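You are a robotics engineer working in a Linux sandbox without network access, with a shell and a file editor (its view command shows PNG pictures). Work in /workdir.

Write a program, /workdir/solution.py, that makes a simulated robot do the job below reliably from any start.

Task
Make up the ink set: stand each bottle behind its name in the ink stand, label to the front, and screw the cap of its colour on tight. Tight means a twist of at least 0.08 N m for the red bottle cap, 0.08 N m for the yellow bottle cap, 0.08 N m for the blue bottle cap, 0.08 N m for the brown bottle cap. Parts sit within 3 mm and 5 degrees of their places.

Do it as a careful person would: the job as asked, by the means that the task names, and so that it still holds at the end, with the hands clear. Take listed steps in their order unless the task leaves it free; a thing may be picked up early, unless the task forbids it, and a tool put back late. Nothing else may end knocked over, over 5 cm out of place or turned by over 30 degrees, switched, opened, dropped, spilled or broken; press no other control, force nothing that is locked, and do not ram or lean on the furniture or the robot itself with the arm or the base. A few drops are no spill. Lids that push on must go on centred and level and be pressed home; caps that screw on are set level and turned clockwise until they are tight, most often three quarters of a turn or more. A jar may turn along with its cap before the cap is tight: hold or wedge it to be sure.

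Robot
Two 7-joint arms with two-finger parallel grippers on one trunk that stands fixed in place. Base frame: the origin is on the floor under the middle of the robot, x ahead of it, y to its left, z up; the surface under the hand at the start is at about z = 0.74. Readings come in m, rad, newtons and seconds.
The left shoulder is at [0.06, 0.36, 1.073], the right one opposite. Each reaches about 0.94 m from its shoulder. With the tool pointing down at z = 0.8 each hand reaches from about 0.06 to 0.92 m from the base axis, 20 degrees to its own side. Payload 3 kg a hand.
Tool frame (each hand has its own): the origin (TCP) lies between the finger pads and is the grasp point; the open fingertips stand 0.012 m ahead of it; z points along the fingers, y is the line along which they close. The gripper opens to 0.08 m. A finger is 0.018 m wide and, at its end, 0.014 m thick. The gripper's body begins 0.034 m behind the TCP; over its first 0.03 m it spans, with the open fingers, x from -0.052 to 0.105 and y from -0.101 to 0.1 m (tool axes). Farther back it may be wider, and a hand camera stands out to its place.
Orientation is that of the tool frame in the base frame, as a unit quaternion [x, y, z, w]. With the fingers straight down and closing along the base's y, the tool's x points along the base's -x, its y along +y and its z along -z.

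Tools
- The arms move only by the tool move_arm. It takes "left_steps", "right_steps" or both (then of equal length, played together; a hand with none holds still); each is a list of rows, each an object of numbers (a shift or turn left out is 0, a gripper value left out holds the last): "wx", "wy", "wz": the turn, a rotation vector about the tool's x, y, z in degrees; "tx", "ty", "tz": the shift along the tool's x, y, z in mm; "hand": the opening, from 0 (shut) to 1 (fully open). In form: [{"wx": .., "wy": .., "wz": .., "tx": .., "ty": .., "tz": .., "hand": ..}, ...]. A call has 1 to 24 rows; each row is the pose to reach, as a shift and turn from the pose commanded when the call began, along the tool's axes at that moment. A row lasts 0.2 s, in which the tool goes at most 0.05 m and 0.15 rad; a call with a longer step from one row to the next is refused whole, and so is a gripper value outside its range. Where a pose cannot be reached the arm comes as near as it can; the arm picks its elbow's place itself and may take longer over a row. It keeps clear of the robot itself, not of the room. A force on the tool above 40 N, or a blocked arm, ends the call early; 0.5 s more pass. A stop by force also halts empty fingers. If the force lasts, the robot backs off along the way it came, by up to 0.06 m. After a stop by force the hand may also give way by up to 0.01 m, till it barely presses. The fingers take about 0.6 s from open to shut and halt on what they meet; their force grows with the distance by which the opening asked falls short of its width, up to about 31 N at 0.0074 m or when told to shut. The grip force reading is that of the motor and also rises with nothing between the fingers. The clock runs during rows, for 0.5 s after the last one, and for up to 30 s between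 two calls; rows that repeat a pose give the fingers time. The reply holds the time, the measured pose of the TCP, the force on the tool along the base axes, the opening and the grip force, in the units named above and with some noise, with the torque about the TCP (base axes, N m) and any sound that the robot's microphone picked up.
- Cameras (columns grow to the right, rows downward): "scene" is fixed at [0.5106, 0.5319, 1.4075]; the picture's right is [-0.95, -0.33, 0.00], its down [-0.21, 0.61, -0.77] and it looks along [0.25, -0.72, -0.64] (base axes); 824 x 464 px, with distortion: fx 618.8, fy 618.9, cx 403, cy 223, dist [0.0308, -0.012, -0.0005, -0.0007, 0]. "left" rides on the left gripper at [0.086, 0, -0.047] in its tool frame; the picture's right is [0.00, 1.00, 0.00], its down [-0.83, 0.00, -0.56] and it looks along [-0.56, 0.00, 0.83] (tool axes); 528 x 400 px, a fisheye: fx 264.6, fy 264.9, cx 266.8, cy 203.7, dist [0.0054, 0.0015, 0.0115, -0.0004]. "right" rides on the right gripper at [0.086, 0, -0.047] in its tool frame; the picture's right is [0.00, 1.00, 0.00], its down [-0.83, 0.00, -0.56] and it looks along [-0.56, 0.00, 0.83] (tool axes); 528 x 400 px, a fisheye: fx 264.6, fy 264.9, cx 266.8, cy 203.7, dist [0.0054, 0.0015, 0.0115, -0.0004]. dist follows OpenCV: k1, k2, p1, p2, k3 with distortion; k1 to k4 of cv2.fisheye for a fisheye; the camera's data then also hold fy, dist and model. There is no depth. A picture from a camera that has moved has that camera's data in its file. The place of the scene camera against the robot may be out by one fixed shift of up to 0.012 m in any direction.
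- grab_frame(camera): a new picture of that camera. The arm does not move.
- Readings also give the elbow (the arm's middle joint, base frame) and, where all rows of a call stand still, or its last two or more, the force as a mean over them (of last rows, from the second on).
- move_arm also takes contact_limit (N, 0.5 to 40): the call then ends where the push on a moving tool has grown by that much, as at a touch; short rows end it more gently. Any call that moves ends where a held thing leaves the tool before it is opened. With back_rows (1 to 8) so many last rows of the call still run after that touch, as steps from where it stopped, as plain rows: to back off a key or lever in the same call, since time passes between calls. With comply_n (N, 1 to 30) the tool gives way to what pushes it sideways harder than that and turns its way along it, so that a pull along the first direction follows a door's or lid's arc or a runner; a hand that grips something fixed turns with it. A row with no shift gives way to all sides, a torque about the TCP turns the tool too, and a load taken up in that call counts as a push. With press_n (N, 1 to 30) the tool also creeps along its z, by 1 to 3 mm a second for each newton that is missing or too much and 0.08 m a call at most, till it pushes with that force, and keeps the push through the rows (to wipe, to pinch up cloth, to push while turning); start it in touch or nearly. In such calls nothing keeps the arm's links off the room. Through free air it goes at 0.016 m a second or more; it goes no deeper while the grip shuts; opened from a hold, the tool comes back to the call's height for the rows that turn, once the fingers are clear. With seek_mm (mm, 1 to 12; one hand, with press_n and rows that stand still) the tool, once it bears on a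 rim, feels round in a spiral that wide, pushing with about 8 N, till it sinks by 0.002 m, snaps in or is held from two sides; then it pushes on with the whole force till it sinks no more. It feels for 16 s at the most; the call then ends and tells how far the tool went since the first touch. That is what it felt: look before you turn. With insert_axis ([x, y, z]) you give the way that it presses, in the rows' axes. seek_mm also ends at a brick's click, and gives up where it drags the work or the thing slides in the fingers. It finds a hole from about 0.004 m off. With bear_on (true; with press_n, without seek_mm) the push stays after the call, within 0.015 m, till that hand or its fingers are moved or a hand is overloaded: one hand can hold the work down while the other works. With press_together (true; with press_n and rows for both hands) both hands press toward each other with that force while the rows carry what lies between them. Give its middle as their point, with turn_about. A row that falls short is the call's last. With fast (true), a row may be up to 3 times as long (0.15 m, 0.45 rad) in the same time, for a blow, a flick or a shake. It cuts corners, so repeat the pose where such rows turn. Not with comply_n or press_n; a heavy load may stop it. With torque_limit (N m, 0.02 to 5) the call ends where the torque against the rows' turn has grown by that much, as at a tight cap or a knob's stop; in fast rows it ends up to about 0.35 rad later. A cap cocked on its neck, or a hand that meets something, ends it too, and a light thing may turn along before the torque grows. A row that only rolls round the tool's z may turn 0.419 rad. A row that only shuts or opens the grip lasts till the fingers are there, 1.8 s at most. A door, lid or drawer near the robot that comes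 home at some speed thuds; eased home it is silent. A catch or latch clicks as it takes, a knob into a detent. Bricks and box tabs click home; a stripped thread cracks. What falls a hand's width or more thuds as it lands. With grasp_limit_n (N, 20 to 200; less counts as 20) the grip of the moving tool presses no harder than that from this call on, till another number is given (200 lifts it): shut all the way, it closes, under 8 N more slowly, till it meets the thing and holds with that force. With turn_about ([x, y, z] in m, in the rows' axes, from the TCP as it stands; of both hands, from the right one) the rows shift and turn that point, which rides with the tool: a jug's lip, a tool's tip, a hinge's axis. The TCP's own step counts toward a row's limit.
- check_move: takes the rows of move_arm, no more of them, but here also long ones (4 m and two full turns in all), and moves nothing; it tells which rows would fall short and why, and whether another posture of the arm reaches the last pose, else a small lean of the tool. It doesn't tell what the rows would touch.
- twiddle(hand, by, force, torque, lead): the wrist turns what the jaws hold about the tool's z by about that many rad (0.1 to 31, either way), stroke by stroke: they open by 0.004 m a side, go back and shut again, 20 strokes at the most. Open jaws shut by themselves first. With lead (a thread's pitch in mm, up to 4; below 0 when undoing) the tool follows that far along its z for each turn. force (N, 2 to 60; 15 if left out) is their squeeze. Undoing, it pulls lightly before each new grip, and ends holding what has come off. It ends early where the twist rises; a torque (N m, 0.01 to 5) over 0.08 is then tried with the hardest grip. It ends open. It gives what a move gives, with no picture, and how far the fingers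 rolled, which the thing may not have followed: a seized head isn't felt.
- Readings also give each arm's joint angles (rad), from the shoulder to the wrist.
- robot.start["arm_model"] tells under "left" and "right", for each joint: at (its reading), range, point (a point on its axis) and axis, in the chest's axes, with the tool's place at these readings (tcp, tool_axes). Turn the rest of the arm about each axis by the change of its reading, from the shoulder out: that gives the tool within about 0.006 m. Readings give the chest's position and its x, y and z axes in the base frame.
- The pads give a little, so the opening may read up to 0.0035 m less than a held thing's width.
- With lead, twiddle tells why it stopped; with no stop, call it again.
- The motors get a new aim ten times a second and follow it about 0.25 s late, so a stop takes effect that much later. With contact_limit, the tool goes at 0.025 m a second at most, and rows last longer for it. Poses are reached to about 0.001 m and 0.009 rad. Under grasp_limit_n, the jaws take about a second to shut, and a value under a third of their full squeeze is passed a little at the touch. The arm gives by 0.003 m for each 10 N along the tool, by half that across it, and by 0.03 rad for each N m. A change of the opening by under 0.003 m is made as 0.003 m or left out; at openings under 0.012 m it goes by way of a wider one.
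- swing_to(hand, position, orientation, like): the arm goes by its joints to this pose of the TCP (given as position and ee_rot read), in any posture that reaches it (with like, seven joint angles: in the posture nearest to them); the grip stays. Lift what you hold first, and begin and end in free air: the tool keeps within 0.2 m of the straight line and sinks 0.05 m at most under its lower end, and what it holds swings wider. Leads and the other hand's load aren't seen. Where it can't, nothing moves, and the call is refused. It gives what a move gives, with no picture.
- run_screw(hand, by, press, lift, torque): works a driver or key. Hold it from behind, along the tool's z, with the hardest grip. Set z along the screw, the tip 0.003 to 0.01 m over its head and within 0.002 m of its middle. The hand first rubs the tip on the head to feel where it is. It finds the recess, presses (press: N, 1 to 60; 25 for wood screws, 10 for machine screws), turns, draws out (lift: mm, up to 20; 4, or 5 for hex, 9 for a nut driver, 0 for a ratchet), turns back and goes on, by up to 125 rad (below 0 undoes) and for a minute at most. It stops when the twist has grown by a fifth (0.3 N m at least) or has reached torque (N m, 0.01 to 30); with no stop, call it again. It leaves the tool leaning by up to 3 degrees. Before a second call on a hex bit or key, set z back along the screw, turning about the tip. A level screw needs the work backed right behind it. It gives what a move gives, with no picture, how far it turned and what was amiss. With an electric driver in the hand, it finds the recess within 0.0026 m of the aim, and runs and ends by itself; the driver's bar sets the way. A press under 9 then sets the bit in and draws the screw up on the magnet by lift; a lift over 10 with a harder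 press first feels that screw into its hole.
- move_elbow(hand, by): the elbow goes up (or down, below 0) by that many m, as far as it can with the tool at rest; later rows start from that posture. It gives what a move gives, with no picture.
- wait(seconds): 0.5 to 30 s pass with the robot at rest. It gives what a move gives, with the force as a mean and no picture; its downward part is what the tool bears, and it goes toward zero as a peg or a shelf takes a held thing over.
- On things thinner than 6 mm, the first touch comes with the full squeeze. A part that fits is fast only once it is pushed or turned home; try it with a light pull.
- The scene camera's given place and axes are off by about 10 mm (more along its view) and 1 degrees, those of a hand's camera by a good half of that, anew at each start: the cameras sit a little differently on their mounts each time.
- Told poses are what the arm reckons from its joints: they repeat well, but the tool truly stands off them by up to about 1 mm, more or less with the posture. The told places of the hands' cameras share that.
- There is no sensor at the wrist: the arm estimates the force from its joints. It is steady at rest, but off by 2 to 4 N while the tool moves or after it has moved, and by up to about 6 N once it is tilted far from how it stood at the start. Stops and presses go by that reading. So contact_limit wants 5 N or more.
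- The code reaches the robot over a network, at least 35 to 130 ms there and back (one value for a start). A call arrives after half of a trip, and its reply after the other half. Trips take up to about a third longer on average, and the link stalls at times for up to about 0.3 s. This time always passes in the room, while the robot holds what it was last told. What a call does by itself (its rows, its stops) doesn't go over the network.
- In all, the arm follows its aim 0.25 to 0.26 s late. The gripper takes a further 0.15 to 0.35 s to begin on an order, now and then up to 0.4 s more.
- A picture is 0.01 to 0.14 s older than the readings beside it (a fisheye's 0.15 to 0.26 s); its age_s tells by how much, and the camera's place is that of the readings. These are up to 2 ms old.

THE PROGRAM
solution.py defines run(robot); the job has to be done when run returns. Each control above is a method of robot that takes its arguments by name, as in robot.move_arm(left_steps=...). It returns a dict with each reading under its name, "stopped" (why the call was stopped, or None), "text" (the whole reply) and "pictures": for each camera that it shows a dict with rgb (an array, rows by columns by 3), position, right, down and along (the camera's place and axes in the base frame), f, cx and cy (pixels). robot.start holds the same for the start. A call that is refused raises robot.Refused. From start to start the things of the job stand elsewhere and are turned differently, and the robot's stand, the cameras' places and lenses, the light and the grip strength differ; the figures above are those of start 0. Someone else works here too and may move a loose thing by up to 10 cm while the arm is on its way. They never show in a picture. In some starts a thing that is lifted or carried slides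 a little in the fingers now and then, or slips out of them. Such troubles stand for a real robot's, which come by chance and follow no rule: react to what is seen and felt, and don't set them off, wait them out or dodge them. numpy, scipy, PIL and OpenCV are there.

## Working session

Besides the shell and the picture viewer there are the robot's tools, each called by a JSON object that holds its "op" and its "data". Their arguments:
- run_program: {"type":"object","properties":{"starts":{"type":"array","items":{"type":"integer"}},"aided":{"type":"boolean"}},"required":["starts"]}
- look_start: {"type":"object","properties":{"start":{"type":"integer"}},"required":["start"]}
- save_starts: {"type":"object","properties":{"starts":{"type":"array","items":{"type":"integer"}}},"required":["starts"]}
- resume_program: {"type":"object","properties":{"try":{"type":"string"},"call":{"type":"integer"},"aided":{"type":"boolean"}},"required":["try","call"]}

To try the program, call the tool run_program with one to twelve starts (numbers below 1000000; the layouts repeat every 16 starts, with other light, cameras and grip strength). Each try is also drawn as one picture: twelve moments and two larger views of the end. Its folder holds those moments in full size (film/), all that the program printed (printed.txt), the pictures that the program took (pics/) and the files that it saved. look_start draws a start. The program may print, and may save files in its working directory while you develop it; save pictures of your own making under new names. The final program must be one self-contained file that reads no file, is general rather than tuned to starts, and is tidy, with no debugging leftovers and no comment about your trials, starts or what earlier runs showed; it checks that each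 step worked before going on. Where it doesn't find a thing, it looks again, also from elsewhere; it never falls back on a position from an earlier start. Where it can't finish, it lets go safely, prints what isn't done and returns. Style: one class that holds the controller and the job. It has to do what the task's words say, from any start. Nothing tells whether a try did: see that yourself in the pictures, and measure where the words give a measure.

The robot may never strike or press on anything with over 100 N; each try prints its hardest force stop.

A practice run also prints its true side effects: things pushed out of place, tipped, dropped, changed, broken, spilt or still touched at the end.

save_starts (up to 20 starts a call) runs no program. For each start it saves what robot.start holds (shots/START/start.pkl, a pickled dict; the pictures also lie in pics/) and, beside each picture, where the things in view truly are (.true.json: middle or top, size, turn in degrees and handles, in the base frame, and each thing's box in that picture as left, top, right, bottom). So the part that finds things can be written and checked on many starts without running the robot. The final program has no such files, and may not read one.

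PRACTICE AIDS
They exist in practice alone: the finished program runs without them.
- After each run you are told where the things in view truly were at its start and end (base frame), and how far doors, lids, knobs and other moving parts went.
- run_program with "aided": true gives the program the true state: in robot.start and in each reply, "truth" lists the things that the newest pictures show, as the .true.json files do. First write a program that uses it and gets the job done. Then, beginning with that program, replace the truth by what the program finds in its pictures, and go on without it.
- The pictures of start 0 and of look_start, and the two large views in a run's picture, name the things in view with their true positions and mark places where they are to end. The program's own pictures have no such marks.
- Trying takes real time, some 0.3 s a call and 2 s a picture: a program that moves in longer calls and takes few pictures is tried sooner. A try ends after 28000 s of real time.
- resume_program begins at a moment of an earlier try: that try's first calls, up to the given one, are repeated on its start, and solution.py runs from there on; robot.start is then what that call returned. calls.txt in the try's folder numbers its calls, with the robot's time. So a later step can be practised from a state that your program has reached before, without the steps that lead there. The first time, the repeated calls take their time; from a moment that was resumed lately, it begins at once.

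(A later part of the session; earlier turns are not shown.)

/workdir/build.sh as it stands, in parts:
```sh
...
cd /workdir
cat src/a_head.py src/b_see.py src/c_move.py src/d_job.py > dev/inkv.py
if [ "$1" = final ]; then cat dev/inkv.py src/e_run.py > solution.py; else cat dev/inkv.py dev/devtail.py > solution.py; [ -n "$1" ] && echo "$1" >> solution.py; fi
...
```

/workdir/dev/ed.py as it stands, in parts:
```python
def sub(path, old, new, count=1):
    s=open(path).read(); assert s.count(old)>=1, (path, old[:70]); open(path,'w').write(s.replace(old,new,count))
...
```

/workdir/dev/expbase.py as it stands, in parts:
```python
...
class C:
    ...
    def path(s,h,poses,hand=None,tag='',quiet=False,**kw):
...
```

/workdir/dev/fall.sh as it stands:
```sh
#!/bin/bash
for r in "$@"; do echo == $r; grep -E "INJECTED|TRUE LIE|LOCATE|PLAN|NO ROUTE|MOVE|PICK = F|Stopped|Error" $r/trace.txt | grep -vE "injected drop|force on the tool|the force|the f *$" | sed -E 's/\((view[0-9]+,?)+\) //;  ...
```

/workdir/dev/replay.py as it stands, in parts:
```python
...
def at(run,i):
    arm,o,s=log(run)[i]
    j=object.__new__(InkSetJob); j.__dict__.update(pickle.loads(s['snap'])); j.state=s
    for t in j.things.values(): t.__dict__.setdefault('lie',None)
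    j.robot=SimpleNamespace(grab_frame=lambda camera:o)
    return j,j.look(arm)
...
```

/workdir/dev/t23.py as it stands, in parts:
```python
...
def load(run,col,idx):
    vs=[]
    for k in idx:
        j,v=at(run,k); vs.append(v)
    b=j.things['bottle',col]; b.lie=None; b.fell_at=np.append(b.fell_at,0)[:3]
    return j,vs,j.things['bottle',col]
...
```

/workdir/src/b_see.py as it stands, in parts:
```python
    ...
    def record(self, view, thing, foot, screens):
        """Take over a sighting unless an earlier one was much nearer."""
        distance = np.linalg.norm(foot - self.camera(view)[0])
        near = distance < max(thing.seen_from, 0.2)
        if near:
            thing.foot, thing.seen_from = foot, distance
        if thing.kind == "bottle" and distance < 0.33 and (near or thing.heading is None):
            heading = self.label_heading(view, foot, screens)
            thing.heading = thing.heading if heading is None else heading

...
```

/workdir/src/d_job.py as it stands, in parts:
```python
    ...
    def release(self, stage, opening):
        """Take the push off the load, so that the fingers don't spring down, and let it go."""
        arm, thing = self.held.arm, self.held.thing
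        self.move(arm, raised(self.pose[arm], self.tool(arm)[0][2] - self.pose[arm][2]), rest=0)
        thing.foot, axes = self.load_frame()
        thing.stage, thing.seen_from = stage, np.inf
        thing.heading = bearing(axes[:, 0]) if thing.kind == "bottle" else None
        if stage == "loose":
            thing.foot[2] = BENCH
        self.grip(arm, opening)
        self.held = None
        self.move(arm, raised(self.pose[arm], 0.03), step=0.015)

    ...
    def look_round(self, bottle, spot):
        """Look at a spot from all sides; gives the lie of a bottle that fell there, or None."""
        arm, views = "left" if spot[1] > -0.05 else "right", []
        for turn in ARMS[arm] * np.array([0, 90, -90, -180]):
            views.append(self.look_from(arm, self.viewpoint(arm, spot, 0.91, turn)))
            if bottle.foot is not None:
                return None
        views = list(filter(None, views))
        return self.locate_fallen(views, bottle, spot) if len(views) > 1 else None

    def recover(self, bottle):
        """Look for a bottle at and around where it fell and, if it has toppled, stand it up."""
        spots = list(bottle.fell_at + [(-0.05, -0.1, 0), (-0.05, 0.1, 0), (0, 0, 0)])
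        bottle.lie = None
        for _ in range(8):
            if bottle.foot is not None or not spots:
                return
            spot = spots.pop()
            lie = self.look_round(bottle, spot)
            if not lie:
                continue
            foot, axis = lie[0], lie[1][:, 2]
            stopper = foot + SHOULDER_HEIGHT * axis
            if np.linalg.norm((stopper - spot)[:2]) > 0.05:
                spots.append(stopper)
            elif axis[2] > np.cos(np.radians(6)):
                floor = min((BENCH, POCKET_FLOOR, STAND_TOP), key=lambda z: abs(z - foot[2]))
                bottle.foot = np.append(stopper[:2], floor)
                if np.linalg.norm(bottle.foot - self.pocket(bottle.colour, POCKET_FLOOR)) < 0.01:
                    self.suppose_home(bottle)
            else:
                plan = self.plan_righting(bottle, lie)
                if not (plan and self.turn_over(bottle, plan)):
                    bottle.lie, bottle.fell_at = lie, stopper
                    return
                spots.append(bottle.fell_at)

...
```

```bash
cd /workdir && sed -i 's/fell_at/last_at/g' src/*.py && cat > /tmp/e.py <<'E'
import sys; sys.path.insert(0,'dev')
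from ed import *
sub('src/b_see.py','            thing.foot, thing.seen_from = foot, distance\n','            thing.foot, thing.last_at, thing.seen_from = foot, foot, distance\n')
sub('src/d_job.py','        thing.stage, thing.seen_from = stage, np.inf\n','        thing.stage, thing.last_at, thing.seen_from = stage, thing.foot, np.inf\n')
sub('src/d_job.py','"""Look for a bottle at and around where it fell and, if it has toppled, stand it up."""','"""Look for a lost bottle around where it was last and, if it has toppled, stand it up."""')
sub('src/d_job.py','gives the lie of a bottle that fell there, or None','gives the lie of a bottle that is there, or None')
sub('dev/replay.py',"t.__dict__.setdefault('lie',None)","t.__dict__.setdefault('lie',None); t.__dict__.setdefault('last_at',t.__dict__.get('fell_at'))")
E
python /tmp/e.py; sed -i 's/b.fell_at/b.last_at/g' dev/t23.py; sed -i "s/for t in j.things.values(): t.__dict__/for t in j.things.values(): t.__dict__/" dev/replay.py; grep -n "last_at" src/*.py; awk 'length>100' src/*.py; ./build.sh
```

```text
src/a_head.py:246:                last_at=None, lie=None, tries=0)
src/b_see.py:416:            thing.foot, thing.last_at, thing.seen_from = foot, foot, distance
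src/d_job.py:165:            thing.last_at = self.pose[arm][:3]
src/d_job.py:176:        thing.stage, thing.last_at, thing.seen_from = stage, thing.foot, np.inf
src/d_job.py:320:            bottle.last_at = self.pose[arm][:3]
src/d_job.py:335:        spots = list(bottle.last_at + [(-0.05, -0.1, 0), (-0.05, 0.1, 0), (0, 0, 0)])
src/d_job.py:356:                    bottle.lie, bottle.last_at = lie, stopper
src/d_job.py:358:                spots.append(bottle.last_at)
src/d_job.py:456:            if bottle.last_at is not None:
```

{"op": "run_program", "data": {"starts": [368,369,370,371,372,373,374,375,376,377,378,380]}}

```text
start 368: the program ran to its end; ended at 1065 s after 630 calls; force stops 0; side effects: none; picture: runs/036_start368/film.png
truly, at the start (base frame, m): madder ink bottle middle [0.744, 0.178, 0.775], turned -94.0 degrees; weld ink bottle middle [0.694, -0.018, 0.775], turned 112.0 degrees; woad ink bottle middle [0.675, 0.058, 0.775], turned -84.0 degrees; walnut ink bottle middle [0.821, 0.181, 0.775], turned 19.0 degrees; red bottle cap middle [0.698, -0.299, 0.748], turned -114.0 degrees; yellow bottle cap middle [0.702, -0.152, 0.748], turned 76.0 degrees; blue bottle cap middle [0.78, -0.23, 0.748], turned -58.0 degrees; brown bottle cap middle [0.753, -0.145, 0.748], turned -75.0 degrees; pine brush head middle [0.85, 0.278, 0.786], turned -90.0 degrees; hemp brush head middle [0.85, 0.319, 0.786], turned -90.0 degrees; brush yoke middle [0.72, 0.37, 0.745], turned -87.0 degrees; flax brush head middle [0.85, 0.36, 0.786], turned -90.0 degrees; heather brush head middle [0.85, 0.401, 0.786], turned -90.0 degrees; ink stand middle [0.83, -0.07, 0.754], turned -90.0 degrees
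truly, at the end (base frame, m): madder ink bottle middle [0.83, 0.008, 0.783], turned -92.0 degrees; weld ink bottle middle [0.83, -0.044, 0.783], turned -92.0 degrees; woad ink bottle middle [0.83, -0.096, 0.783], turned -92.0 degrees; walnut ink bottle middle [0.83, -0.148, 0.783], turned -92.0 degrees; red bottle cap middle [0.83, 0.008, 0.813], turned -96.0 degrees; yellow bottle cap middle [0.83, -0.044, 0.813], turned 75.0 degrees; blue bottle cap middle [0.83, -0.096, 0.813], turned -70.0 degrees; brown bottle cap middle [0.83, -0.148, 0.813], turned -57.0 degrees; brush yoke middle [0.72, 0.37, 0.745], turned -87.0 degrees; grooved cheek middle [0.66, -0.735, 0.75], turned -90.0 degrees; rush brush head middle [0.85, 0.442, 0.786], turned -90.0 degrees; heather brush head middle [0.85, 0.401, 0.786], turned -90.0 degrees; grooved cheek middle [0.708, -0.735, 0.75], turned 90.0 degrees
{'SLID ': 0, 'TRUE SLIDE': 0, 'DROPPED': 0, 'NO ROUTE': 0, 'NOT SEEN': 0, 'PICK = False': 1, 'LOOK_FROM': 10, 'LOWER': 10, 'TURN_OVER': 0} The ink set is made up.

start 369: the program ran to its end; ended at 873 s after 497 calls; force stops 0; side effects: none; picture: runs/036_start369/film.png
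truly, at the start (base frame, m): madder ink bottle middle [0.656, 0.204, 0.775], turned -70.0 degrees; weld ink bottle middle [0.659, 0.025, 0.775], turned -104.0 degrees; woad ink bottle middle [0.635, 0.12, 0.775], turned -73.0 degrees; walnut ink bottle middle [0.712, 0.109, 0.775], turned -77.0 degrees; red bottle cap middle [0.55, -0.241, 0.748], turned -66.0 degrees; yellow bottle cap middle [0.622, -0.162, 0.748], turned -98.0 degrees; blue bottle cap middle [0.709, -0.253, 0.748], turned -107.0 degrees; brown bottle cap middle [0.661, -0.208, 0.748], turned -91.0 degrees; pine brush head middle [0.75, 0.278, 0.786], turned -90.0 degrees; hemp brush head middle [0.75, 0.319, 0.786], turned -90.0 degrees; flax brush head middle [0.75, 0.36, 0.786], turned -90.0 degrees; heather brush head middle [0.75, 0.401, 0.786], turned -90.0 degrees; brush yoke middle [0.62, 0.37, 0.745], turned -87.0 degrees; rush brush head middle [0.75, 0.442, 0.786], turned -90.0 degrees; ink set leaflet middle [0.893, -0.029, 0.873], turned -94.0 degrees; ink stand middle [0.73, -0.07, 0.754], turned -90.0 degrees
truly, at the end (base frame, m): madder ink bottle middle [0.73, 0.008, 0.783], turned -92.0 degrees; weld ink bottle middle [0.73, -0.044, 0.783], turned -92.0 degrees; woad ink bottle middle [0.73, -0.096, 0.783], turned -92.0 degrees; walnut ink bottle middle [0.73, -0.148, 0.783], turned -92.0 degrees; red bottle cap middle [0.73, 0.008, 0.813], turned -49.0 degrees; yellow bottle cap middle [0.73, -0.044, 0.813], turned -91.0 degrees; blue bottle cap middle [0.73, -0.096, 0.813], turned -130.0 degrees; brown bottle cap middle [0.73, -0.148, 0.813], turned -84.0 degrees; brush yoke middle [0.62, 0.37, 0.745], turned -87.0 degrees; rush brush head middle [0.75, 0.442, 0.786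], turned -90.0 degrees; heather brush head middle [0.75, 0.401, 0.786], turned -90.0 degrees; flax brush head middle [0.75, 0.36, 0.786], turned -90.0 degrees; hemp brush head middle [0.75, 0.319, 0.786], turned -90.0 degrees; grooved cheek middle [0.56, -0.735, 0.75], turned -90.0 degrees; mould divider middle [0.69, -0.665, 0.75], turned -87.0 degrees; grooved cheek middle [0.608, -0.735, 0.75], turned 90.0 degrees
{'SLID ': 2, 'TRUE SLIDE': 0, 'DROPPED': 1, 'NO ROUTE': 0, 'NOT SEEN': 0, 'PICK = False': 1, 'LOOK_FROM': 2, 'LOWER': 8, 'TURN_OVER': 0} The ink set is made up.

start 370: the program ran to its end; ended at 930 s after 538 calls; force stops 0; side effects: none; picture: runs/036_start370/film.png
truly, at the start (base frame, m): madder ink bottle middle [0.769, 0.318, 0.775], turned -75.0 degrees; weld ink bottle middle [0.738, 0.098, 0.775], turned 107.0 degrees; woad ink bottle middle [0.647, 0.09, 0.775], turned -112.0 degrees; walnut ink bottle middle [0.67, 0.167, 0.775], turned -23.0 degrees; red bottle cap middle [0.664, -0.126, 0.748], turned -110.0 degrees; yellow bottle cap middle [0.671, 0.001, 0.748], turned 108.0 degrees; blue bottle cap middle [0.822, -0.197, 0.748], turned -55.0 degrees; brown bottle cap middle [0.741, -0.054, 0.748], turned -122.0 degrees; mould divider middle [0.79, -0.565, 0.75], turned -87.0 degrees; grooved cheek middle [0.66, -0.635, 0.75], turned -90.0 degrees; brush yoke middle [0.72, 0.47, 0.745], turned -87.0 degrees
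truly, at the end (base frame, m): madder ink bottle middle [0.83, 0.108, 0.783], turned -91.0 degrees; weld ink bottle middle [0.83, 0.056, 0.783], turned -91.0 degrees; woad ink bottle middle [0.83, 0.004, 0.783], turned -92.0 degrees; walnut ink bottle middle [0.83, -0.048, 0.783], turned -91.0 degrees; red bottle cap middle [0.83, 0.108, 0.813], turned -92.0 degrees; yellow bottle cap middle [0.83, 0.056, 0.813], turned 117.0 degrees; blue bottle cap middle [0.83, 0.004, 0.813], turned -36.0 degrees; brown bottle cap middle [0.83, -0.048, 0.813], turned -123.0 degrees; grooved cheek middle [0.66, -0.635, 0.75], turned -90.0 degrees; brush yoke middle [0.72, 0.47, 0.745], turned -87.0 degrees; grooved cheek middle [0.708, -0.635, 0.75], turned 90.0 degrees; mould divider middle [0.79, -0.565, 0.75], turned -87.0 degrees; flax brush head middle [0.85, 0.46, 0.786], turned -90.0 degrees; heather brush head middle [0.85, 0.501, 0.786], turned -90.0 degrees; mould divider middle [0.79, -0.612, 0.75], turned -92.0 degrees; hemp brush head middle [0.85, 0.419, 0.786], turned -90.0 degrees
{'SLID ': 0, 'TRUE SLIDE': 0, 'DROPPED': 0, 'NO ROUTE': 0, 'NOT SEEN': 0, 'PICK = False': 0, 'LOOK_FROM': 6, 'LOWER': 10, 'TURN_OVER': 0} The ink set is made up.

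start 371: the program ran to its end; ended at 862 s after 480 calls; force stops 0; side effects: none; picture: runs/036_start371/film.png
truly, at the start (base frame, m): madder ink bottle middle [0.627, 0.294, 0.775], turned 61.0 degrees; weld ink bottle middle [0.664, 0.088, 0.775], turned -2.0 degrees; woad ink bottle middle [0.696, 0.241, 0.775], turned -74.0 degrees; walnut ink bottle middle [0.792, 0.208, 0.775], turned -83.0 degrees; red bottle cap middle [0.592, -0.136, 0.748], turned -122.0 degrees; yellow bottle cap middle [0.614, 0.032, 0.748], turned -63.0 degrees; blue bottle cap middle [0.621, -0.212, 0.748], turned 28.0 degrees; brown bottle cap middle [0.695, -0.067, 0.748], turned 133.0 degrees; brush yoke middle [0.67, 0.47, 0.745], turned -87.0 degrees; ink stand middle [0.78, 0.03, 0.754], turned -90.0 degrees; pine brush head middle [0.8, 0.378, 0.786], turned -90.0 degrees; hemp brush head middle [0.8, 0.419, 0.786], turned -90.0 degrees; flax brush head middle [0.8, 0.46, 0.786], turned -90.0 degrees; heather brush head middle [0.8, 0.501, 0.786], turned -90.0 degrees
truly, at the end (base frame, m): madder ink bottle middle [0.78, 0.109, 0.783], turned -92.0 degrees; weld ink bottle middle [0.78, 0.057, 0.783], turned -92.0 degrees; woad ink bottle middle [0.78, 0.005, 0.783], turned -92.0 degrees; walnut ink bottle middle [0.78, -0.048, 0.783], turned -90.0 degrees; red bottle cap middle [0.78, 0.109, 0.813], turned -103.0 degrees; yellow bottle cap middle [0.78, 0.057, 0.813], turned -54.0 degrees; blue bottle cap middle [0.78, 0.005, 0.813], turned 47.0 degrees; brown bottle cap middle [0.78, -0.048, 0.813], turned 133.0 degrees; brush yoke middle [0.67, 0.47, 0.745], turned -87.0 degrees; grooved cheek middle [0.61, -0.635, 0.75], turned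 -90.0 degrees; grooved cheek middle [0.658, -0.635, 0.75], turned 90.0 degrees; mould divider middle [0.74, -0.565, 0.75], turned -87.0 degrees; flax brush head middle [0.8, 0.46, 0.786], turned -90.0 degrees; heather brush head middle [0.8, 0.501, 0.786], turned -90.0 degrees; hemp brush head middle [0.8, 0.419, 0.786], turned -90.0 degrees; rush brush head middle [0.8, 0.542, 0.786], turned -90.0 degrees
{'SLID ': 0, 'TRUE SLIDE': 0, 'DROPPED': 0, 'NO ROUTE': 0, 'NOT SEEN': 0, 'PICK = False': 0, 'LOOK_FROM': 4, 'LOWER': 9, 'TURN_OVER': 0} The ink set is made up.

start 372: the program ran to its end; ended at 784 s after 445 calls; force stops 0; side effects: none; picture: runs/036_start372/film.png
truly, at the start (base frame, m): madder ink bottle middle [0.605, 0.35, 0.775], turned -76.0 degrees; weld ink bottle middle [0.616, 0.178, 0.775], turned -154.0 degrees; woad ink bottle middle [0.67, 0.283, 0.775], turned 68.0 degrees; walnut ink bottle middle [0.803, 0.372, 0.775], turned -100.0 degrees; red bottle cap middle [0.62, -0.06, 0.748], turned -63.0 degrees; yellow bottle cap middle [0.612, 0.05, 0.748], turned -112.0 degrees; blue bottle cap middle [0.755, -0.116, 0.748], turned -41.0 degrees; brown bottle cap middle [0.691, 0.008, 0.748], turned -58.0 degrees; pine brush head middle [0.8, 0.478, 0.786], turned -90.0 degrees; ink stand middle [0.78, 0.13, 0.754], turned -90.0 degrees; hemp brush head middle [0.8, 0.519, 0.786], turned -90.0 degrees; brush yoke middle [0.67, 0.57, 0.745], turned -87.0 degrees; flax brush head middle [0.8, 0.56, 0.786], turned -90.0 degrees; mould divider middle [0.74, -0.465, 0.75], turned -87.0 degrees
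truly, at the end (base frame, m): madder ink bottle middle [0.78, 0.209, 0.783], turned -92.0 degrees; weld ink bottle middle [0.78, 0.157, 0.783], turned -91.0 degrees; woad ink bottle middle [0.78, 0.105, 0.783], turned -92.0 degrees; walnut ink bottle middle [0.78, 0.053, 0.783], turned -92.0 degrees; red bottle cap middle [0.78, 0.209, 0.813], turned -35.0 degrees; yellow bottle cap middle [0.78, 0.157, 0.813], turned -104.0 degrees; blue bottle cap middle [0.78, 0.105, 0.813], turned -21.0 degrees; brown bottle cap middle [0.78, 0.053, 0.813], turned -79.0 degrees; grooved cheek middle [0.61, -0.535, 0.75], turned -90.0 degrees; grooved cheek middle [0.658, -0.535, 0.75], turned 90.0 degrees; brush yoke middle [0.67, 0.57, 0.745], turned -87.0 degrees; mould divider middle [0.74, -0.465, 0.75], turned -87.0 degrees; mould divider middle [0.74, -0.512, 0.75], turned -92.0 degrees; mould divider middle [0.74, -0.559, 0.75], turned -88.0 degrees; pine brush head middle [0.8, 0.478, 0.786], turned -90.0 degrees; hemp brush head middle [0.8, 0.519, 0.786], turned -90.0 degrees
{'SLID ': 0, 'TRUE SLIDE': 0, 'DROPPED': 0, 'NO ROUTE': 0, 'NOT SEEN': 0, 'PICK = False': 1, 'LOOK_FROM': 7, 'LOWER': 9, 'TURN_OVER': 0} The ink set is made up.

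start 373: the program ran to its end; ended at 793 s after 440 calls; force stops 0; side effects: none; picture: runs/036_start373/film.png
truly, at the start (base frame, m): madder ink bottle middle [0.595, 0.221, 0.775], turned -78.0 degrees; weld ink bottle middle [0.64, 0.018, 0.775], turned 90.0 degrees; woad ink bottle middle [0.616, 0.125, 0.775], turned -85.0 degrees; walnut ink bottle middle [0.766, 0.24, 0.775], turned -70.0 degrees; red bottle cap middle [0.678, -0.218, 0.748], turned -115.0 degrees; yellow bottle cap middle [0.715, -0.096, 0.748], turned -152.0 degrees; blue bottle cap middle [0.761, -0.202, 0.748], turned -146.0 degrees; brown bottle cap middle [0.616, -0.12, 0.748], turned -62.0 degrees; pine brush head middle [0.8, 0.378, 0.786], turned -90.0 degrees; hemp brush head middle [0.8, 0.419, 0.786], turned -90.0 degrees; brush yoke middle [0.67, 0.47, 0.745], turned -87.0 degrees; flax brush head middle [0.8, 0.46, 0.786], turned -90.0 degrees; ink stand middle [0.78, 0.03, 0.754], turned -90.0 degrees; heather brush head middle [0.8, 0.501, 0.786], turned -90.0 degrees
truly, at the end (base frame, m): madder ink bottle middle [0.78, 0.108, 0.783], turned -92.0 degrees; weld ink bottle middle [0.78, 0.056, 0.783], turned -92.0 degrees; woad ink bottle middle [0.78, 0.004, 0.783], turned -92.0 degrees; walnut ink bottle middle [0.78, -0.048, 0.783], turned -92.0 degrees; red bottle cap middle [0.78, 0.108, 0.813], turned -108.0 degrees; yellow bottle cap middle [0.78, 0.056, 0.813], turned -173.0 degrees; blue bottle cap middle [0.78, 0.004, 0.813], turned -127.0 degrees; brown bottle cap middle [0.78, -0.048, 0.813], turned -63.0 degrees; brush yoke middle [0.67, 0.47, 0.745], turned -87.0 degrees; grooved cheek middle [0.61, -0.635, 0.75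], turned -90.0 degrees; grooved cheek middle [0.658, -0.635, 0.75], turned 90.0 degrees; mould divider middle [0.74, -0.565, 0.75], turned -87.0 degrees; flax brush head middle [0.8, 0.46, 0.786], turned -90.0 degrees; heather brush head middle [0.8, 0.501, 0.786], turned -90.0 degrees; hemp brush head middle [0.8, 0.419, 0.786], turned -90.0 degrees; rush brush head middle [0.8, 0.542, 0.786], turned -90.0 degrees
{'SLID ': 0, 'TRUE SLIDE': 0, 'DROPPED': 0, 'NO ROUTE': 0, 'NOT SEEN': 0, 'PICK = False': 0, 'LOOK_FROM': 2, 'LOWER': 10, 'TURN_OVER': 0} The ink set is made up.

start 374: the program ran to its end; ended at 840 s after 473 calls; force stops 0; side effects: none; picture: runs/036_start374/film.png
truly, at the start (base frame, m): madder ink bottle middle [0.64, 0.273, 0.775], turned -63.0 degrees; weld ink bottle middle [0.63, 0.062, 0.775], turned 86.0 degrees; woad ink bottle middle [0.555, 0.076, 0.775], turned -57.0 degrees; walnut ink bottle middle [0.618, 0.152, 0.775], turned -63.0 degrees; red bottle cap middle [0.727, -0.161, 0.748], turned 138.0 degrees; yellow bottle cap middle [0.603, -0.01, 0.748], turned -32.0 degrees; blue bottle cap middle [0.561, -0.149, 0.748], turned -42.0 degrees; brown bottle cap middle [0.631, -0.157, 0.748], turned -88.0 degrees; pine brush head middle [0.75, 0.378, 0.786], turned -90.0 degrees; hemp brush head middle [0.75, 0.419, 0.786], turned -90.0 degrees; flax brush head middle [0.75, 0.46, 0.786], turned -90.0 degrees; brush yoke middle [0.62, 0.47, 0.745], turned -87.0 degrees; heather brush head middle [0.75, 0.501, 0.786], turned -90.0 degrees; rush brush head middle [0.75, 0.542, 0.786], turned -90.0 degrees; ink set leaflet middle [0.898, -0.025, 0.873], turned -85.0 degrees; ink stand middle [0.73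, 0.03, 0.754], turned -90.0 degrees
truly, at the end (base frame, m): madder ink bottle middle [0.73, 0.108, 0.783], turned -92.0 degrees; weld ink bottle middle [0.73, 0.056, 0.783], turned -92.0 degrees; woad ink bottle middle [0.73, 0.004, 0.783], turned -92.0 degrees; walnut ink bottle middle [0.73, -0.048, 0.783], turned -92.0 degrees; red bottle cap middle [0.73, 0.108, 0.813], turned -144.0 degrees; yellow bottle cap middle [0.73, 0.056, 0.813], turned -23.0 degrees; blue bottle cap middle [0.73, 0.004, 0.813], turned -34.0 degrees; brown bottle cap middle [0.73, -0.048, 0.813], turned -80.0 degrees; brush yoke middle [0.62, 0.47, 0.745], turned -87.0 degrees; grooved cheek middle [0.56, -0.635, 0.75], turned -90.0 degrees; grooved cheek middle [0.608, -0.635, 0.75], turned 90.0 degrees; flax brush head middle [0.75, 0.46, 0.786], turned -90.0 degrees; heather brush head middle [0.75, 0.501, 0.786], turned -90.0 degrees; mould divider middle [0.69, -0.565, 0.75], turned -87.0 degrees; hemp brush head middle [0.75, 0.419, 0.786], turned -90.0 degrees; rush brush head middle [0.75, 0.542, 0.786], turned -90.0 degrees
{'SLID ': 0, 'TRUE SLIDE': 0, 'DROPPED': 0, 'NO ROUTE': 0, 'NOT SEEN': 0, 'PICK = False': 0, 'LOOK_FROM': 5, 'LOWER': 8, 'TURN_OVER': 0} The ink set is made up.

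start 375: the program ran to its end; ended at 852 s after 488 calls; force stops 0; side effects: none; picture: runs/036_start375/film.png
truly, at the start (base frame, m): madder ink bottle middle [0.771, 0.314, 0.775], turned -107.0 degrees; weld ink bottle middle [0.738, 0.083, 0.775], turned -97.0 degrees; woad ink bottle middle [0.684, 0.223, 0.775], turned -108.0 degrees; walnut ink bottle middle [0.842, 0.288, 0.775], turned -31.0 degrees; red bottle cap middle [0.799, -0.156, 0.748], turned 117.0 degrees; yellow bottle cap middle [0.736, -0.069, 0.748], turned 17.0 degrees; blue bottle cap middle [0.793, -0.23, 0.748], turned 31.0 degrees; brown bottle cap middle [0.677, -0.169, 0.748], turned -114.0 degrees; brush yoke middle [0.72, 0.47, 0.745], turned -87.0 degrees; pine brush head middle [0.85, 0.378, 0.786], turned -90.0 degrees; hemp brush head middle [0.85, 0.419, 0.786], turned -90.0 degrees; flax brush head middle [0.85, 0.46, 0.786], turned -90.0 degrees; heather brush head middle [0.85, 0.501, 0.786], turned -90.0 degrees; rush brush head middle [0.85, 0.542, 0.786], turned -90.0 degrees
truly, at the end (base frame, m): madder ink bottle middle [0.83, 0.109, 0.783], turned -92.0 degrees; weld ink bottle middle [0.83, 0.057, 0.783], turned -90.0 degrees; woad ink bottle middle [0.83, 0.005, 0.783], turned -92.0 degrees; walnut ink bottle middle [0.83, -0.047, 0.783], turned -92.0 degrees; red bottle cap middle [0.83, 0.109, 0.813], turned 95.0 degrees; yellow bottle cap middle [0.83, 0.057, 0.813], turned 7.0 degrees; blue bottle cap middle [0.83, 0.005, 0.813], turned 48.0 degrees; brown bottle cap middle [0.83, -0.047, 0.813], turned -116.0 degrees; grooved cheek middle [0.66, -0.635, 0.75], turned -90.0 degrees; brush yoke middle [0.72, 0.47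, 0.745], turned -87.0 degrees; grooved cheek middle [0.708, -0.635, 0.75], turned 90.0 degrees; mould divider middle [0.79, -0.565, 0.75], turned -87.0 degrees; flax brush head middle [0.85, 0.46, 0.786], turned -90.0 degrees; heather brush head middle [0.85, 0.501, 0.786], turned -90.0 degrees; mould divider middle [0.79, -0.612, 0.75], turned -92.0 degrees; hemp brush head middle [0.85, 0.419, 0.786], turned -90.0 degrees
{'SLID ': 0, 'TRUE SLIDE': 0, 'DROPPED': 0, 'NO ROUTE': 0, 'NOT SEEN': 0, 'PICK = False': 0, 'LOOK_FROM': 4, 'LOWER': 11, 'TURN_OVER': 0} The ink set is made up.

start 376: the program ran to its end; ended at 876 s after 500 calls; force stops 0; side effects: none; picture: runs/036_start376/film.png
truly, at the start (base frame, m): madder ink bottle middle [0.601, 0.28, 0.775], turned -64.0 degrees; weld ink bottle middle [0.619, 0.035, 0.775], turned -90.0 degrees; woad ink bottle middle [0.707, 0.153, 0.775], turned -158.0 degrees; walnut ink bottle middle [0.678, 0.302, 0.775], turned -113.0 degrees; red bottle cap middle [0.674, -0.158, 0.748], turned -79.0 degrees; yellow bottle cap middle [0.697, 0.017, 0.748], turned 152.0 degrees; blue bottle cap middle [0.817, -0.133, 0.748], turned -107.0 degrees; brown bottle cap middle [0.645, -0.066, 0.748], turned -60.0 degrees; pine brush head middle [0.8, 0.428, 0.786], turned -90.0 degrees; brush yoke middle [0.67, 0.52, 0.745], turned -87.0 degrees; hemp brush head middle [0.8, 0.469, 0.786], turned -90.0 degrees; flax brush head middle [0.8, 0.51, 0.786], turned -90.0 degrees; ink stand middle [0.78, 0.08, 0.754], turned -90.0 degrees; heather brush head middle [0.8, 0.551, 0.786], turned -90.0 degrees; rush brush head middle [0.8, 0.592, 0.786], turned -90.0 degrees; mould divider middle [0.74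, -0.515, 0.75], turned -87.0 degrees
truly, at the end (base frame, m): madder ink bottle middle [0.78, 0.158, 0.783], turned -92.0 degrees; weld ink bottle middle [0.78, 0.106, 0.783], turned -91.0 degrees; woad ink bottle middle [0.78, 0.054, 0.783], turned -90.0 degrees; walnut ink bottle middle [0.78, 0.002, 0.783], turned -91.0 degrees; red bottle cap middle [0.78, 0.158, 0.813], turned -61.0 degrees; yellow bottle cap middle [0.78, 0.106, 0.813], turned 132.0 degrees; blue bottle cap middle [0.78, 0.054, 0.813], turned -97.0 degrees; brown bottle cap middle [0.78, 0.002, 0.813], turned -62.0 degrees; grooved cheek middle [0.61, -0.585, 0.75], turned -90.0 degrees; brush yoke middle [0.67, 0.52, 0.745], turned -87.0 degrees; grooved cheek middle [0.658, -0.585, 0.75], turned 90.0 degrees; mould divider middle [0.74, -0.515, 0.75], turned -87.0 degrees; mould divider middle [0.74, -0.562, 0.75], turned -92.0 degrees; hemp brush head middle [0.8, 0.469, 0.786], turned -90.0 degrees; flax brush head middle [0.8, 0.51, 0.786], turned -90.0 degrees; pine brush head middle [0.8, 0.428, 0.786], turned -90.0 degrees
{'SLID ': 0, 'TRUE SLIDE': 0, 'DROPPED': 0, 'NO ROUTE': 0, 'NOT SEEN': 0, 'PICK = False': 0, 'LOOK_FROM': 7, 'LOWER': 9, 'TURN_OVER': 0} The ink set is made up.

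start 377: the program ran to its end; ended at 785 s after 440 calls; force stops 0; side effects: none; picture: runs/036_start377/film.png
truly, at the start (base frame, m): madder ink bottle middle [0.738, 0.264, 0.775], turned 104.0 degrees; weld ink bottle middle [0.594, 0.071, 0.775], turned -171.0 degrees; woad ink bottle middle [0.586, 0.157, 0.775], turned -71.0 degrees; walnut ink bottle middle [0.729, 0.185, 0.775], turned -138.0 degrees; red bottle cap middle [0.54, -0.23, 0.748], turned -81.0 degrees; yellow bottle cap middle [0.622, -0.065, 0.748], turned 94.0 degrees; blue bottle cap middle [0.691, -0.271, 0.748], turned -46.0 degrees; brown bottle cap middle [0.57, -0.108, 0.748], turned -76.0 degrees; pine brush head middle [0.75, 0.328, 0.786], turned -90.0 degrees; hemp brush head middle [0.75, 0.369, 0.786], turned -90.0 degrees; flax brush head middle [0.75, 0.41, 0.786], turned -90.0 degrees; brush yoke middle [0.62, 0.42, 0.745], turned -87.0 degrees; heather brush head middle [0.75, 0.451, 0.786], turned -90.0 degrees; rush brush head middle [0.75, 0.492, 0.786], turned -90.0 degrees; ink stand middle [0.73, -0.02, 0.754], turned -90.0 degrees
truly, at the end (base frame, m): madder ink bottle middle [0.731, 0.058, 0.783], turned -92.0 degrees; weld ink bottle middle [0.73, 0.006, 0.783], turned -91.0 degrees; woad ink bottle middle [0.73, -0.046, 0.783], turned -92.0 degrees; walnut ink bottle middle [0.73, -0.098, 0.783], turned -91.0 degrees; red bottle cap middle [0.731, 0.058, 0.813], turned -72.0 degrees; yellow bottle cap middle [0.73, 0.006, 0.813], turned 102.0 degrees; blue bottle cap middle [0.73, -0.046, 0.813], turned -28.0 degrees; brown bottle cap middle [0.73, -0.098, 0.813], turned -87.0 degrees; brush yoke middle [0.62, 0.42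, 0.745], turned -87.0 degrees; rush brush head middle [0.75, 0.492, 0.786], turned -90.0 degrees; heather brush head middle [0.75, 0.451, 0.786], turned -90.0 degrees; flax brush head middle [0.75, 0.41, 0.786], turned -90.0 degrees; grooved cheek middle [0.56, -0.685, 0.75], turned -90.0 degrees; hemp brush head middle [0.75, 0.369, 0.786], turned -90.0 degrees; grooved cheek middle [0.608, -0.685, 0.75], turned 90.0 degrees; mould divider middle [0.69, -0.615, 0.75], turned -87.0 degrees
{'SLID ': 0, 'TRUE SLIDE': 0, 'DROPPED': 0, 'NO ROUTE': 0, 'NOT SEEN': 0, 'PICK = False': 0, 'LOOK_FROM': 6, 'LOWER': 9, 'TURN_OVER': 0} The ink set is made up.

start 378: the program ran to its end; ended at 787 s after 442 calls; force stops 0; side effects: none; picture: runs/036_start378/film.png
truly, at the start (base frame, m): madder ink bottle middle [0.735, 0.281, 0.775], turned -71.0 degrees; weld ink bottle middle [0.674, -0.01, 0.775], turned -103.0 degrees; woad ink bottle middle [0.65, 0.148, 0.775], turned 40.0 degrees; walnut ink bottle middle [0.82, 0.231, 0.775], turned -90.0 degrees; red bottle cap middle [0.6, -0.161, 0.748], turned -115.0 degrees; yellow bottle cap middle [0.692, -0.146, 0.748], turned 71.0 degrees; blue bottle cap middle [0.752, -0.259, 0.748], turned -95.0 degrees; brown bottle cap middle [0.644, -0.218, 0.748], turned -64.0 degrees; pine brush head middle [0.8, 0.328, 0.786], turned -90.0 degrees; hemp brush head middle [0.8, 0.369, 0.786], turned -90.0 degrees; brush yoke middle [0.67, 0.42, 0.745], turned -87.0 degrees; flax brush head middle [0.8, 0.41, 0.786], turned -90.0 degrees; heather brush head middle [0.8, 0.451, 0.786], turned -90.0 degrees; rush brush head middle [0.8, 0.492, 0.786], turned -90.0 degrees; ink stand middle [0.78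, -0.02, 0.754], turned -90.0 degrees
truly, at the end (base frame, m): madder ink bottle middle [0.78, 0.059, 0.783], turned -91.0 degrees; weld ink bottle middle [0.78, 0.007, 0.783], turned -91.0 degrees; woad ink bottle middle [0.78, -0.045, 0.783], turned -92.0 degrees; walnut ink bottle middle [0.78, -0.097, 0.783], turned -92.0 degrees; red bottle cap middle [0.78, 0.059, 0.813], turned -96.0 degrees; yellow bottle cap middle [0.78, 0.007, 0.813], turned 79.0 degrees; blue bottle cap middle [0.78, -0.045, 0.813], turned -86.0 degrees; brown bottle cap middle [0.78, -0.097, 0.813], turned -56.0 degrees; brush yoke middle [0.67, 0.42, 0.745], turned -87.0 degrees; grooved cheek middle [0.61, -0.685, 0.75], turned -90.0 degrees; grooved cheek middle [0.658, -0.685, 0.75], turned 90.0 degrees; rush brush head middle [0.8, 0.492, 0.786], turned -90.0 degrees; heather brush head middle [0.8, 0.451, 0.786], turned -90.0 degrees; flax brush head middle [0.8, 0.41, 0.786], turned -90.0 degrees; mould divider middle [0.74, -0.615, 0.75], turned -87.0 degrees; hemp brush head middle [0.8, 0.369, 0.786], turned -90.0 degrees
{'SLID ': 0, 'TRUE SLIDE': 0, 'DROPPED': 0, 'NO ROUTE': 0, 'NOT SEEN': 0, 'PICK = False': 0, 'LOOK_FROM': 4, 'LOWER': 10, 'TURN_OVER': 0} The ink set is made up.

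start 380: the program ran to its end; ended at 1500 s after 1031 calls; force stops 0; side effects: none; picture: runs/036_start380/film.png
truly, at the start (base frame, m): madder ink bottle middle [0.72, 0.286, 0.775], turned -82.0 degrees; weld ink bottle middle [0.784, 0.037, 0.775], turned 145.0 degrees; woad ink bottle middle [0.706, 0.167, 0.775], turned 29.0 degrees; walnut ink bottle middle [0.82, 0.186, 0.775], turned -58.0 degrees; red bottle cap middle [0.698, -0.221, 0.748], turned -116.0 degrees; yellow bottle cap middle [0.825, -0.143, 0.748], turned -105.0 degrees; blue bottle cap middle [0.702, -0.061, 0.748], turned -105.0 degrees; brown bottle cap middle [0.809, -0.09, 0.748], turned -110.0 degrees
truly, at the end (base frame, m): madder ink bottle middle [0.88, 0.108, 0.783], turned -91.0 degrees; weld ink bottle middle [0.88, 0.056, 0.783], turned -91.0 degrees; woad ink bottle middle [0.88, 0.004, 0.783], turned -91.0 degrees; walnut ink bottle middle [0.88, -0.048, 0.783], turned -91.0 degrees; red bottle cap middle [0.88, 0.108, 0.813], turned -98.0 degrees; yellow bottle cap middle [0.88, 0.056, 0.813], turned -89.0 degrees; blue bottle cap middle [0.88, 0.004, 0.813], turned -97.0 degrees; brown bottle cap middle [0.88, -0.048, 0.813], turned -72.0 degrees; grooved cheek middle [0.71, -0.635, 0.75], turned -90.0 degrees; brush yoke middle [0.77, 0.47, 0.745], turned -87.0 degrees; grooved cheek middle [0.758, -0.635, 0.75], turned 90.0 degrees
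{'SLID ': 1, 'TRUE SLIDE': 0, 'DROPPED': 0, 'NO ROUTE': 0, 'NOT SEEN': 0, 'PICK = False': 1, 'LOOK_FROM': 5, 'LOWER': 31, 'TURN_OVER': 0} The ink set is made up.
```

```bash
cd /workdir && grep -E "PLAN |LOWER|RELEASE|SLID|PICK =|PLAN_STROKES|CAP_LIFT" runs/036_start380/trace.txt | sed -E 's/PLAN \(.*\) = plan/PLAN/; s/ cpu.*//; s/  +/ /g; s/\.[0-9]\b//g' | cut -c1-125 | sed -n '18,95p'; ls runs/036_start380 | head
```

```text
 221 PICK = True 
 234 LOWER [880 3 819 -19 39 0. ] = -0.0002 
 237 RELEASE placed 0.0370 = None 
 237 PLAN(brown bottle left spot [819 185 808 32 0. 0. ] -> [780 50 808 -0 0. 0. ])
 249 PICK = True 
 260 LOWER [779 50 808. -0 -0 0. ] = 0.0004 
 263 RELEASE loose 0.0420 = None 
 263 PLAN(brown bottle right home [779 50 811 19 33. 0. ] -> [879 -48 819 19 33. 0. ])
 282 PICK = True 
 289 SLID view45 [ 0 -0 -0] [-0. -0. 3]
 296 LOWER [880 -46 819 16 32 0. ] = -0.0007 
 299 RELEASE placed 0.0370 = None 
 299 PLAN(blue cap left home [702. -61 757. -30. 39. 180. ] -> [880 5 828. -21. 39. 180. ])
 322 PICK = True 
 335 LOWER [879 5. 827 -21. 38 180. ] = 0.0003 
 338 RELEASE placed 0.0370 = None 
 338 PLAN_STROKES blue cap = (left,[879 4 824 0. 44. 0. ],[879 4 824. -50. 44. 0. ]) 
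 346 CAP_LIFT left blue cap = 0.0062 
 494 CAP_LIFT left blue cap = 0.0008 
 494 PLAN(brown cap right home [ 808 -89 756 -20. 27. -180. ] -> [ 879 -48 827 29 27. -180. ])
 511 PICK = False 
 512 PLAN(red cap left home [ 697 -220 756 -40. 27. 180. ] -> [880 107 827 -20 27. 180. ])
 537 PICK = True 
 554 LOWER [880 108. 828 -20 26 180. ] = 0.0001 
 557 RELEASE placed 0.0370 = None 
 557 PLAN_STROKES red cap = (left,[880 107 824 20. 27. 0. ],[880 107 823 -50. 27. 0. ]) 
 566 CAP_LIFT left red cap = 0.0070 
 692 CAP_LIFT left red cap = 0.0007 
 692 PLAN(brown cap right home [ 810 -89 757. -20. 33. -180. ] -> [ 879 -48 828. 19 33. -180. ])
 716 PICK = True 
 728 LOWER [ 881 -46 828 19 32 -180. ] = 0.0005 
 731 RELEASE placed 0.0370 = None 
 731 PLAN_STROKES brown cap = (right,[881 -47 824 10. 44. 0. ],[881 -47 824 -20. 44. 0. ]) 
 739 CAP_LIFT right brown cap = 0.0066 
 982 CAP_LIFT right brown cap = 0.0003 
 982 PLAN(yellow cap right spot [ 826 -142 755 20. 8. 0. ] -> [781 -4 755 18 8. 0. ])
 994 PICK = True 
1005 LOWER [781 -4 754 18 8. 0. ] = 0.0002 
1008 RELEASE loose 0.0460 = None 
1008 PLAN(yellow cap left home [781 -4 756 -30. 27. 180. ] -> [882 58 827 -11 27. 180. ])
1034 PICK = True 
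1044 LOWER [882 59 827 -11 26 180. ] = 0.0069 
1049 LOWER [882 59 827 -11 26 180. ] = 0.0066 
1055 LOWER [883 59. 827 -11 26 180. ] = 0.0069 
1060 LOWER [881 59 827 -11 26 180. ] = 0.0069 
1066 LOWER [882 60 827 -11 26 180. ] = 0.0071 
1071 LOWER [882 58 827 -11 26 180. ] = 0.0069 
1078 LOWER [885 58 827 -11 26 180. ] = 0.0070 
1082 LOWER [880. 59 827 -11 26 180. ] = 0.0070 
1094 LOWER [781 -4 756 -30. 26 180. ] = -0.0001 
1097 RELEASE loose 0.0460 = None 
1097 PLAN(yellow cap left home [781 -4 756 -30. 27. 180. ] -> [882 58 827 -11 27. 180. ])
1106 PICK = True 
1117 LOWER [881 59 829. -11 26 180. ] = 0.0074 
1123 LOWER [882. 59 828 -11 26 180. ] = 0.0079 
1129 LOWER [883 59 828 -11 26 180. ] = 0.0075 
1133 LOWER [880 59 828 -11 26 180. ] = 0.0075 
1140 LOWER [882 60 829. -11 26 180. ] = 0.0075 
1145 LOWER [881 58 828 -11 26 180. ] = 0.0078 
1153 LOWER [884 58 829 -11 26 180. ] = 0.0074 
1157 LOWER [879 59 828 -11 26 180. ] = 0.0075 
1169 LOWER [780 -3 757 -30. 26 180. ] = 0.0007 
1173 RELEASE loose 0.0460 = None 
1173 PLAN(yellow cap left home [782. -4 756 -30. 27. 180. ] -> [882 58 827 -11 27. 180. ])
1182 PICK = True 
1193 LOWER [882 59 827 -11 26 180. ] = 0.0071 
1198 LOWER [880 58 828 -11 26 180. ] = -0.0008 
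1201 RELEASE placed 0.0370 = None 
1201 PLAN_STROKES yellow cap = (left,[880 58. 824 10. 33. 0. ],[880 58. 824 -10. 33. 0. ]) 
1209 CAP_LIFT left yellow cap = 0.0067 
1490 CAP_LIFT left yellow cap = 0.0007 
calls.txt
film
film.png
log.pkl
pics
printed.txt
solution.py
trace.txt
```

```bash
cd /workdir && awk '$1>1030 && $1<1062 || $1>1180 && $1<1211' runs/036_start380/trace.txt | grep -v "^ *[0-9.]* *MOVE" | sed -E 's/  +/ /g' | cut -c1-150; grep -E " stand view" runs/036_start380/trace.txt | awk '{$1="";$2="";print}' | tr '\n' ';' | cut -c1-1800
```

```text
1031.1 measure view71 yellow cap fit([780.1 -5.5 740. ] h0.0 tilt[ 0. -0.] n35 0.70)
1034.8 measure view72 yellow cap fit([779.7 -5.8 740.4] h0.0 tilt[0. 0.] n32 0.65)
1034.8 PICK = True 
1041.7 measure view73 yellow cap fit([883.2 59. 828.8] h0.0 tilt[-0.1 -0.2] n34 0.71)
1041.7 measure view73 yellow cap fit([883.1 59.1 829. ] h0.0 tilt[ 2.6 -0.7] n46 0.94)
1041.7 stand view73 NO FIT
1044.9 LOWER [882.5 59.3 827.7 -11.3 26.9 180. ] = 0.0069 
1046.1 measure view74 yellow cap fit([882.4 58.8 826.8] h0.0 tilt[0.1 0.3] n33 0.69)
1046.1 measure view74 yellow cap fit([882.3 58.9 826.9] h0.0 tilt[ 2.8 -0.2] n44 0.92)
1046.1 stand view74 NO FIT
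1049.8 LOWER [882.6 59.3 827.7 -11.3 26.9 180. ] = 0.0066 
1050.9 measure view75 yellow cap fit([881.7 59.3 827.2] h0.0 tilt[-0.2 -0.4] n32 0.67)
1050.9 measure view75 yellow cap fit([881.6 59.3 827.4] h0.0 tilt[ 2.4 -0.9] n44 0.90)
1050.9 stand view75 NO FIT
1055.6 LOWER [883.8 59. 827.5 -11.3 26.9 180. ] = 0.0069 
1056.7 measure view76 yellow cap fit([883.4 58.8 826.7] h0.0 tilt[-0.4 0.1] n34 0.74)
1056.7 measure view76 yellow cap fit([883.2 58.9 826.9] h0.0 tilt[ 2.3 -0.4] n44 0.94)
1056.7 stand view76 NO FIT
1060.4 LOWER [881.4 59.2 827.5 -11.3 26.9 180. ] = 0.0069 
1061.6 measure view77 yellow cap fit([880.6 59.3 827.1] h0.0 tilt[-0.2 -0.1] n33 0.72)
1061.6 measure view77 yellow cap fit([880.4 59.3 827.3] h0.0 tilt[ 2.6 -0.5] n46 0.94)
1061.6 stand view77 NO FIT
1182.5 measure view96 yellow cap fit([781.2 -4. 740.1] h0.0 tilt[0. 0.] n31 0.65)
1182.5 measure_best view96 yellow cap fit([780.6 -3.8 739.2] h0.0 tilt[-0. 0.] n35 0.73)
1182.5 PICK = True 
1189.3 measure view97 yellow cap fit([883.1 59.4 829.8] h0.0 tilt[ 0.1 -0.1] n36 0.77)
1189.3 measure view97 yellow cap fit([883.1 59.4 830.1] h0.0 tilt[ 2.8 -0.6] n45 0.92)
1189.3 stand view97 NO FIT
1193.0 LOWER [882.9 59.1 827.4 -11.3 26.9 180. ] = 0.0071 
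1194.1 measure view98 yellow cap fit([882.7 59.3 825.9] h0.0 tilt[-0.3 -0.3] n36 0.77)
1194.1 measure view98 yellow cap fit([882.7 59.3 826.2] h0.0 tilt[ 2.3 -0.8] n44 0.90)
1194.1 stand view98 [-1.9 -0.9 0.7 1. ]
1198.4 LOWER [880.3 58.2 828.7 -11.3 26.9 180. ] = -0.0008 
1201.9 RELEASE placed 0.0370 = None 
1201.9 PLAN_STROKES yellow cap = (left,[880.3 58. 824.5 10. 33. 0. ],[880.3 58. 824.3 -10. 33. 0. ]) 
1209.8 stand view99 [-0.2 -1.5 0.3 0.2]
1209.8 measure_best view99 yellow cap fit([879.9 56.9 812. ] h0.0 tilt[ 0. -0.] n45 0.90)
1209.8 CAP_LIFT left yellow cap = 0.0067 
  view18 [-0.4 0.6 0.6 0.1];  view19 [ 0.2 -0.1 0.1 -0.1];  view27 [-0.3 -0.4 0.1 -0.1];  view28 [-0.2 -0.5 -0. -0.1];  view36 [0.6 0.2 0.1 0. ];  view37 [-0.4 0.2 0.2 -0. ];  view45 [ 1.1 1.4 0.7 -0.6];  view46 [-0. -0. 0.3 -0.3];  view50 [-1.2 -0.7 0.2 0.6];  view51 [-0.2 -0.1 -0. 0.3];  view52 [ 0.1 -0.7 0.4 -0. ];  view57 [-0.3 -0. -0.1 -0.1];  view58 [0.6 0.3 0.2 0. ];  view59 [-0.2 -0.5 0.3 -0. ];  view63 [ 2.5 1.5 0.5 -0.5];  view64 [ 0.2 1.5 0.1 -0.2];  view65 [-0.5 0.4 -0.2 -0.3];  view73 NO FIT;  view74 NO FIT;  view75 NO FIT;  view76 NO FIT;  view77 NO FIT;  view78 NO FIT;  view79 NO FIT;  view80 NO FIT;  view85 NO FIT;  view86 NO FIT;  view87 NO FIT;  view88 NO FIT;  view89 NO FIT;  view90 NO FIT;  view91 NO FIT;  view92 NO FIT;  view97 NO FIT;  view98 [-1.9 -0.9 0.7 1. ];  view99 [-0.2 -1.5 0.3 0.2];  view100 [-0.2 -1. 0.4 -0.2];
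```

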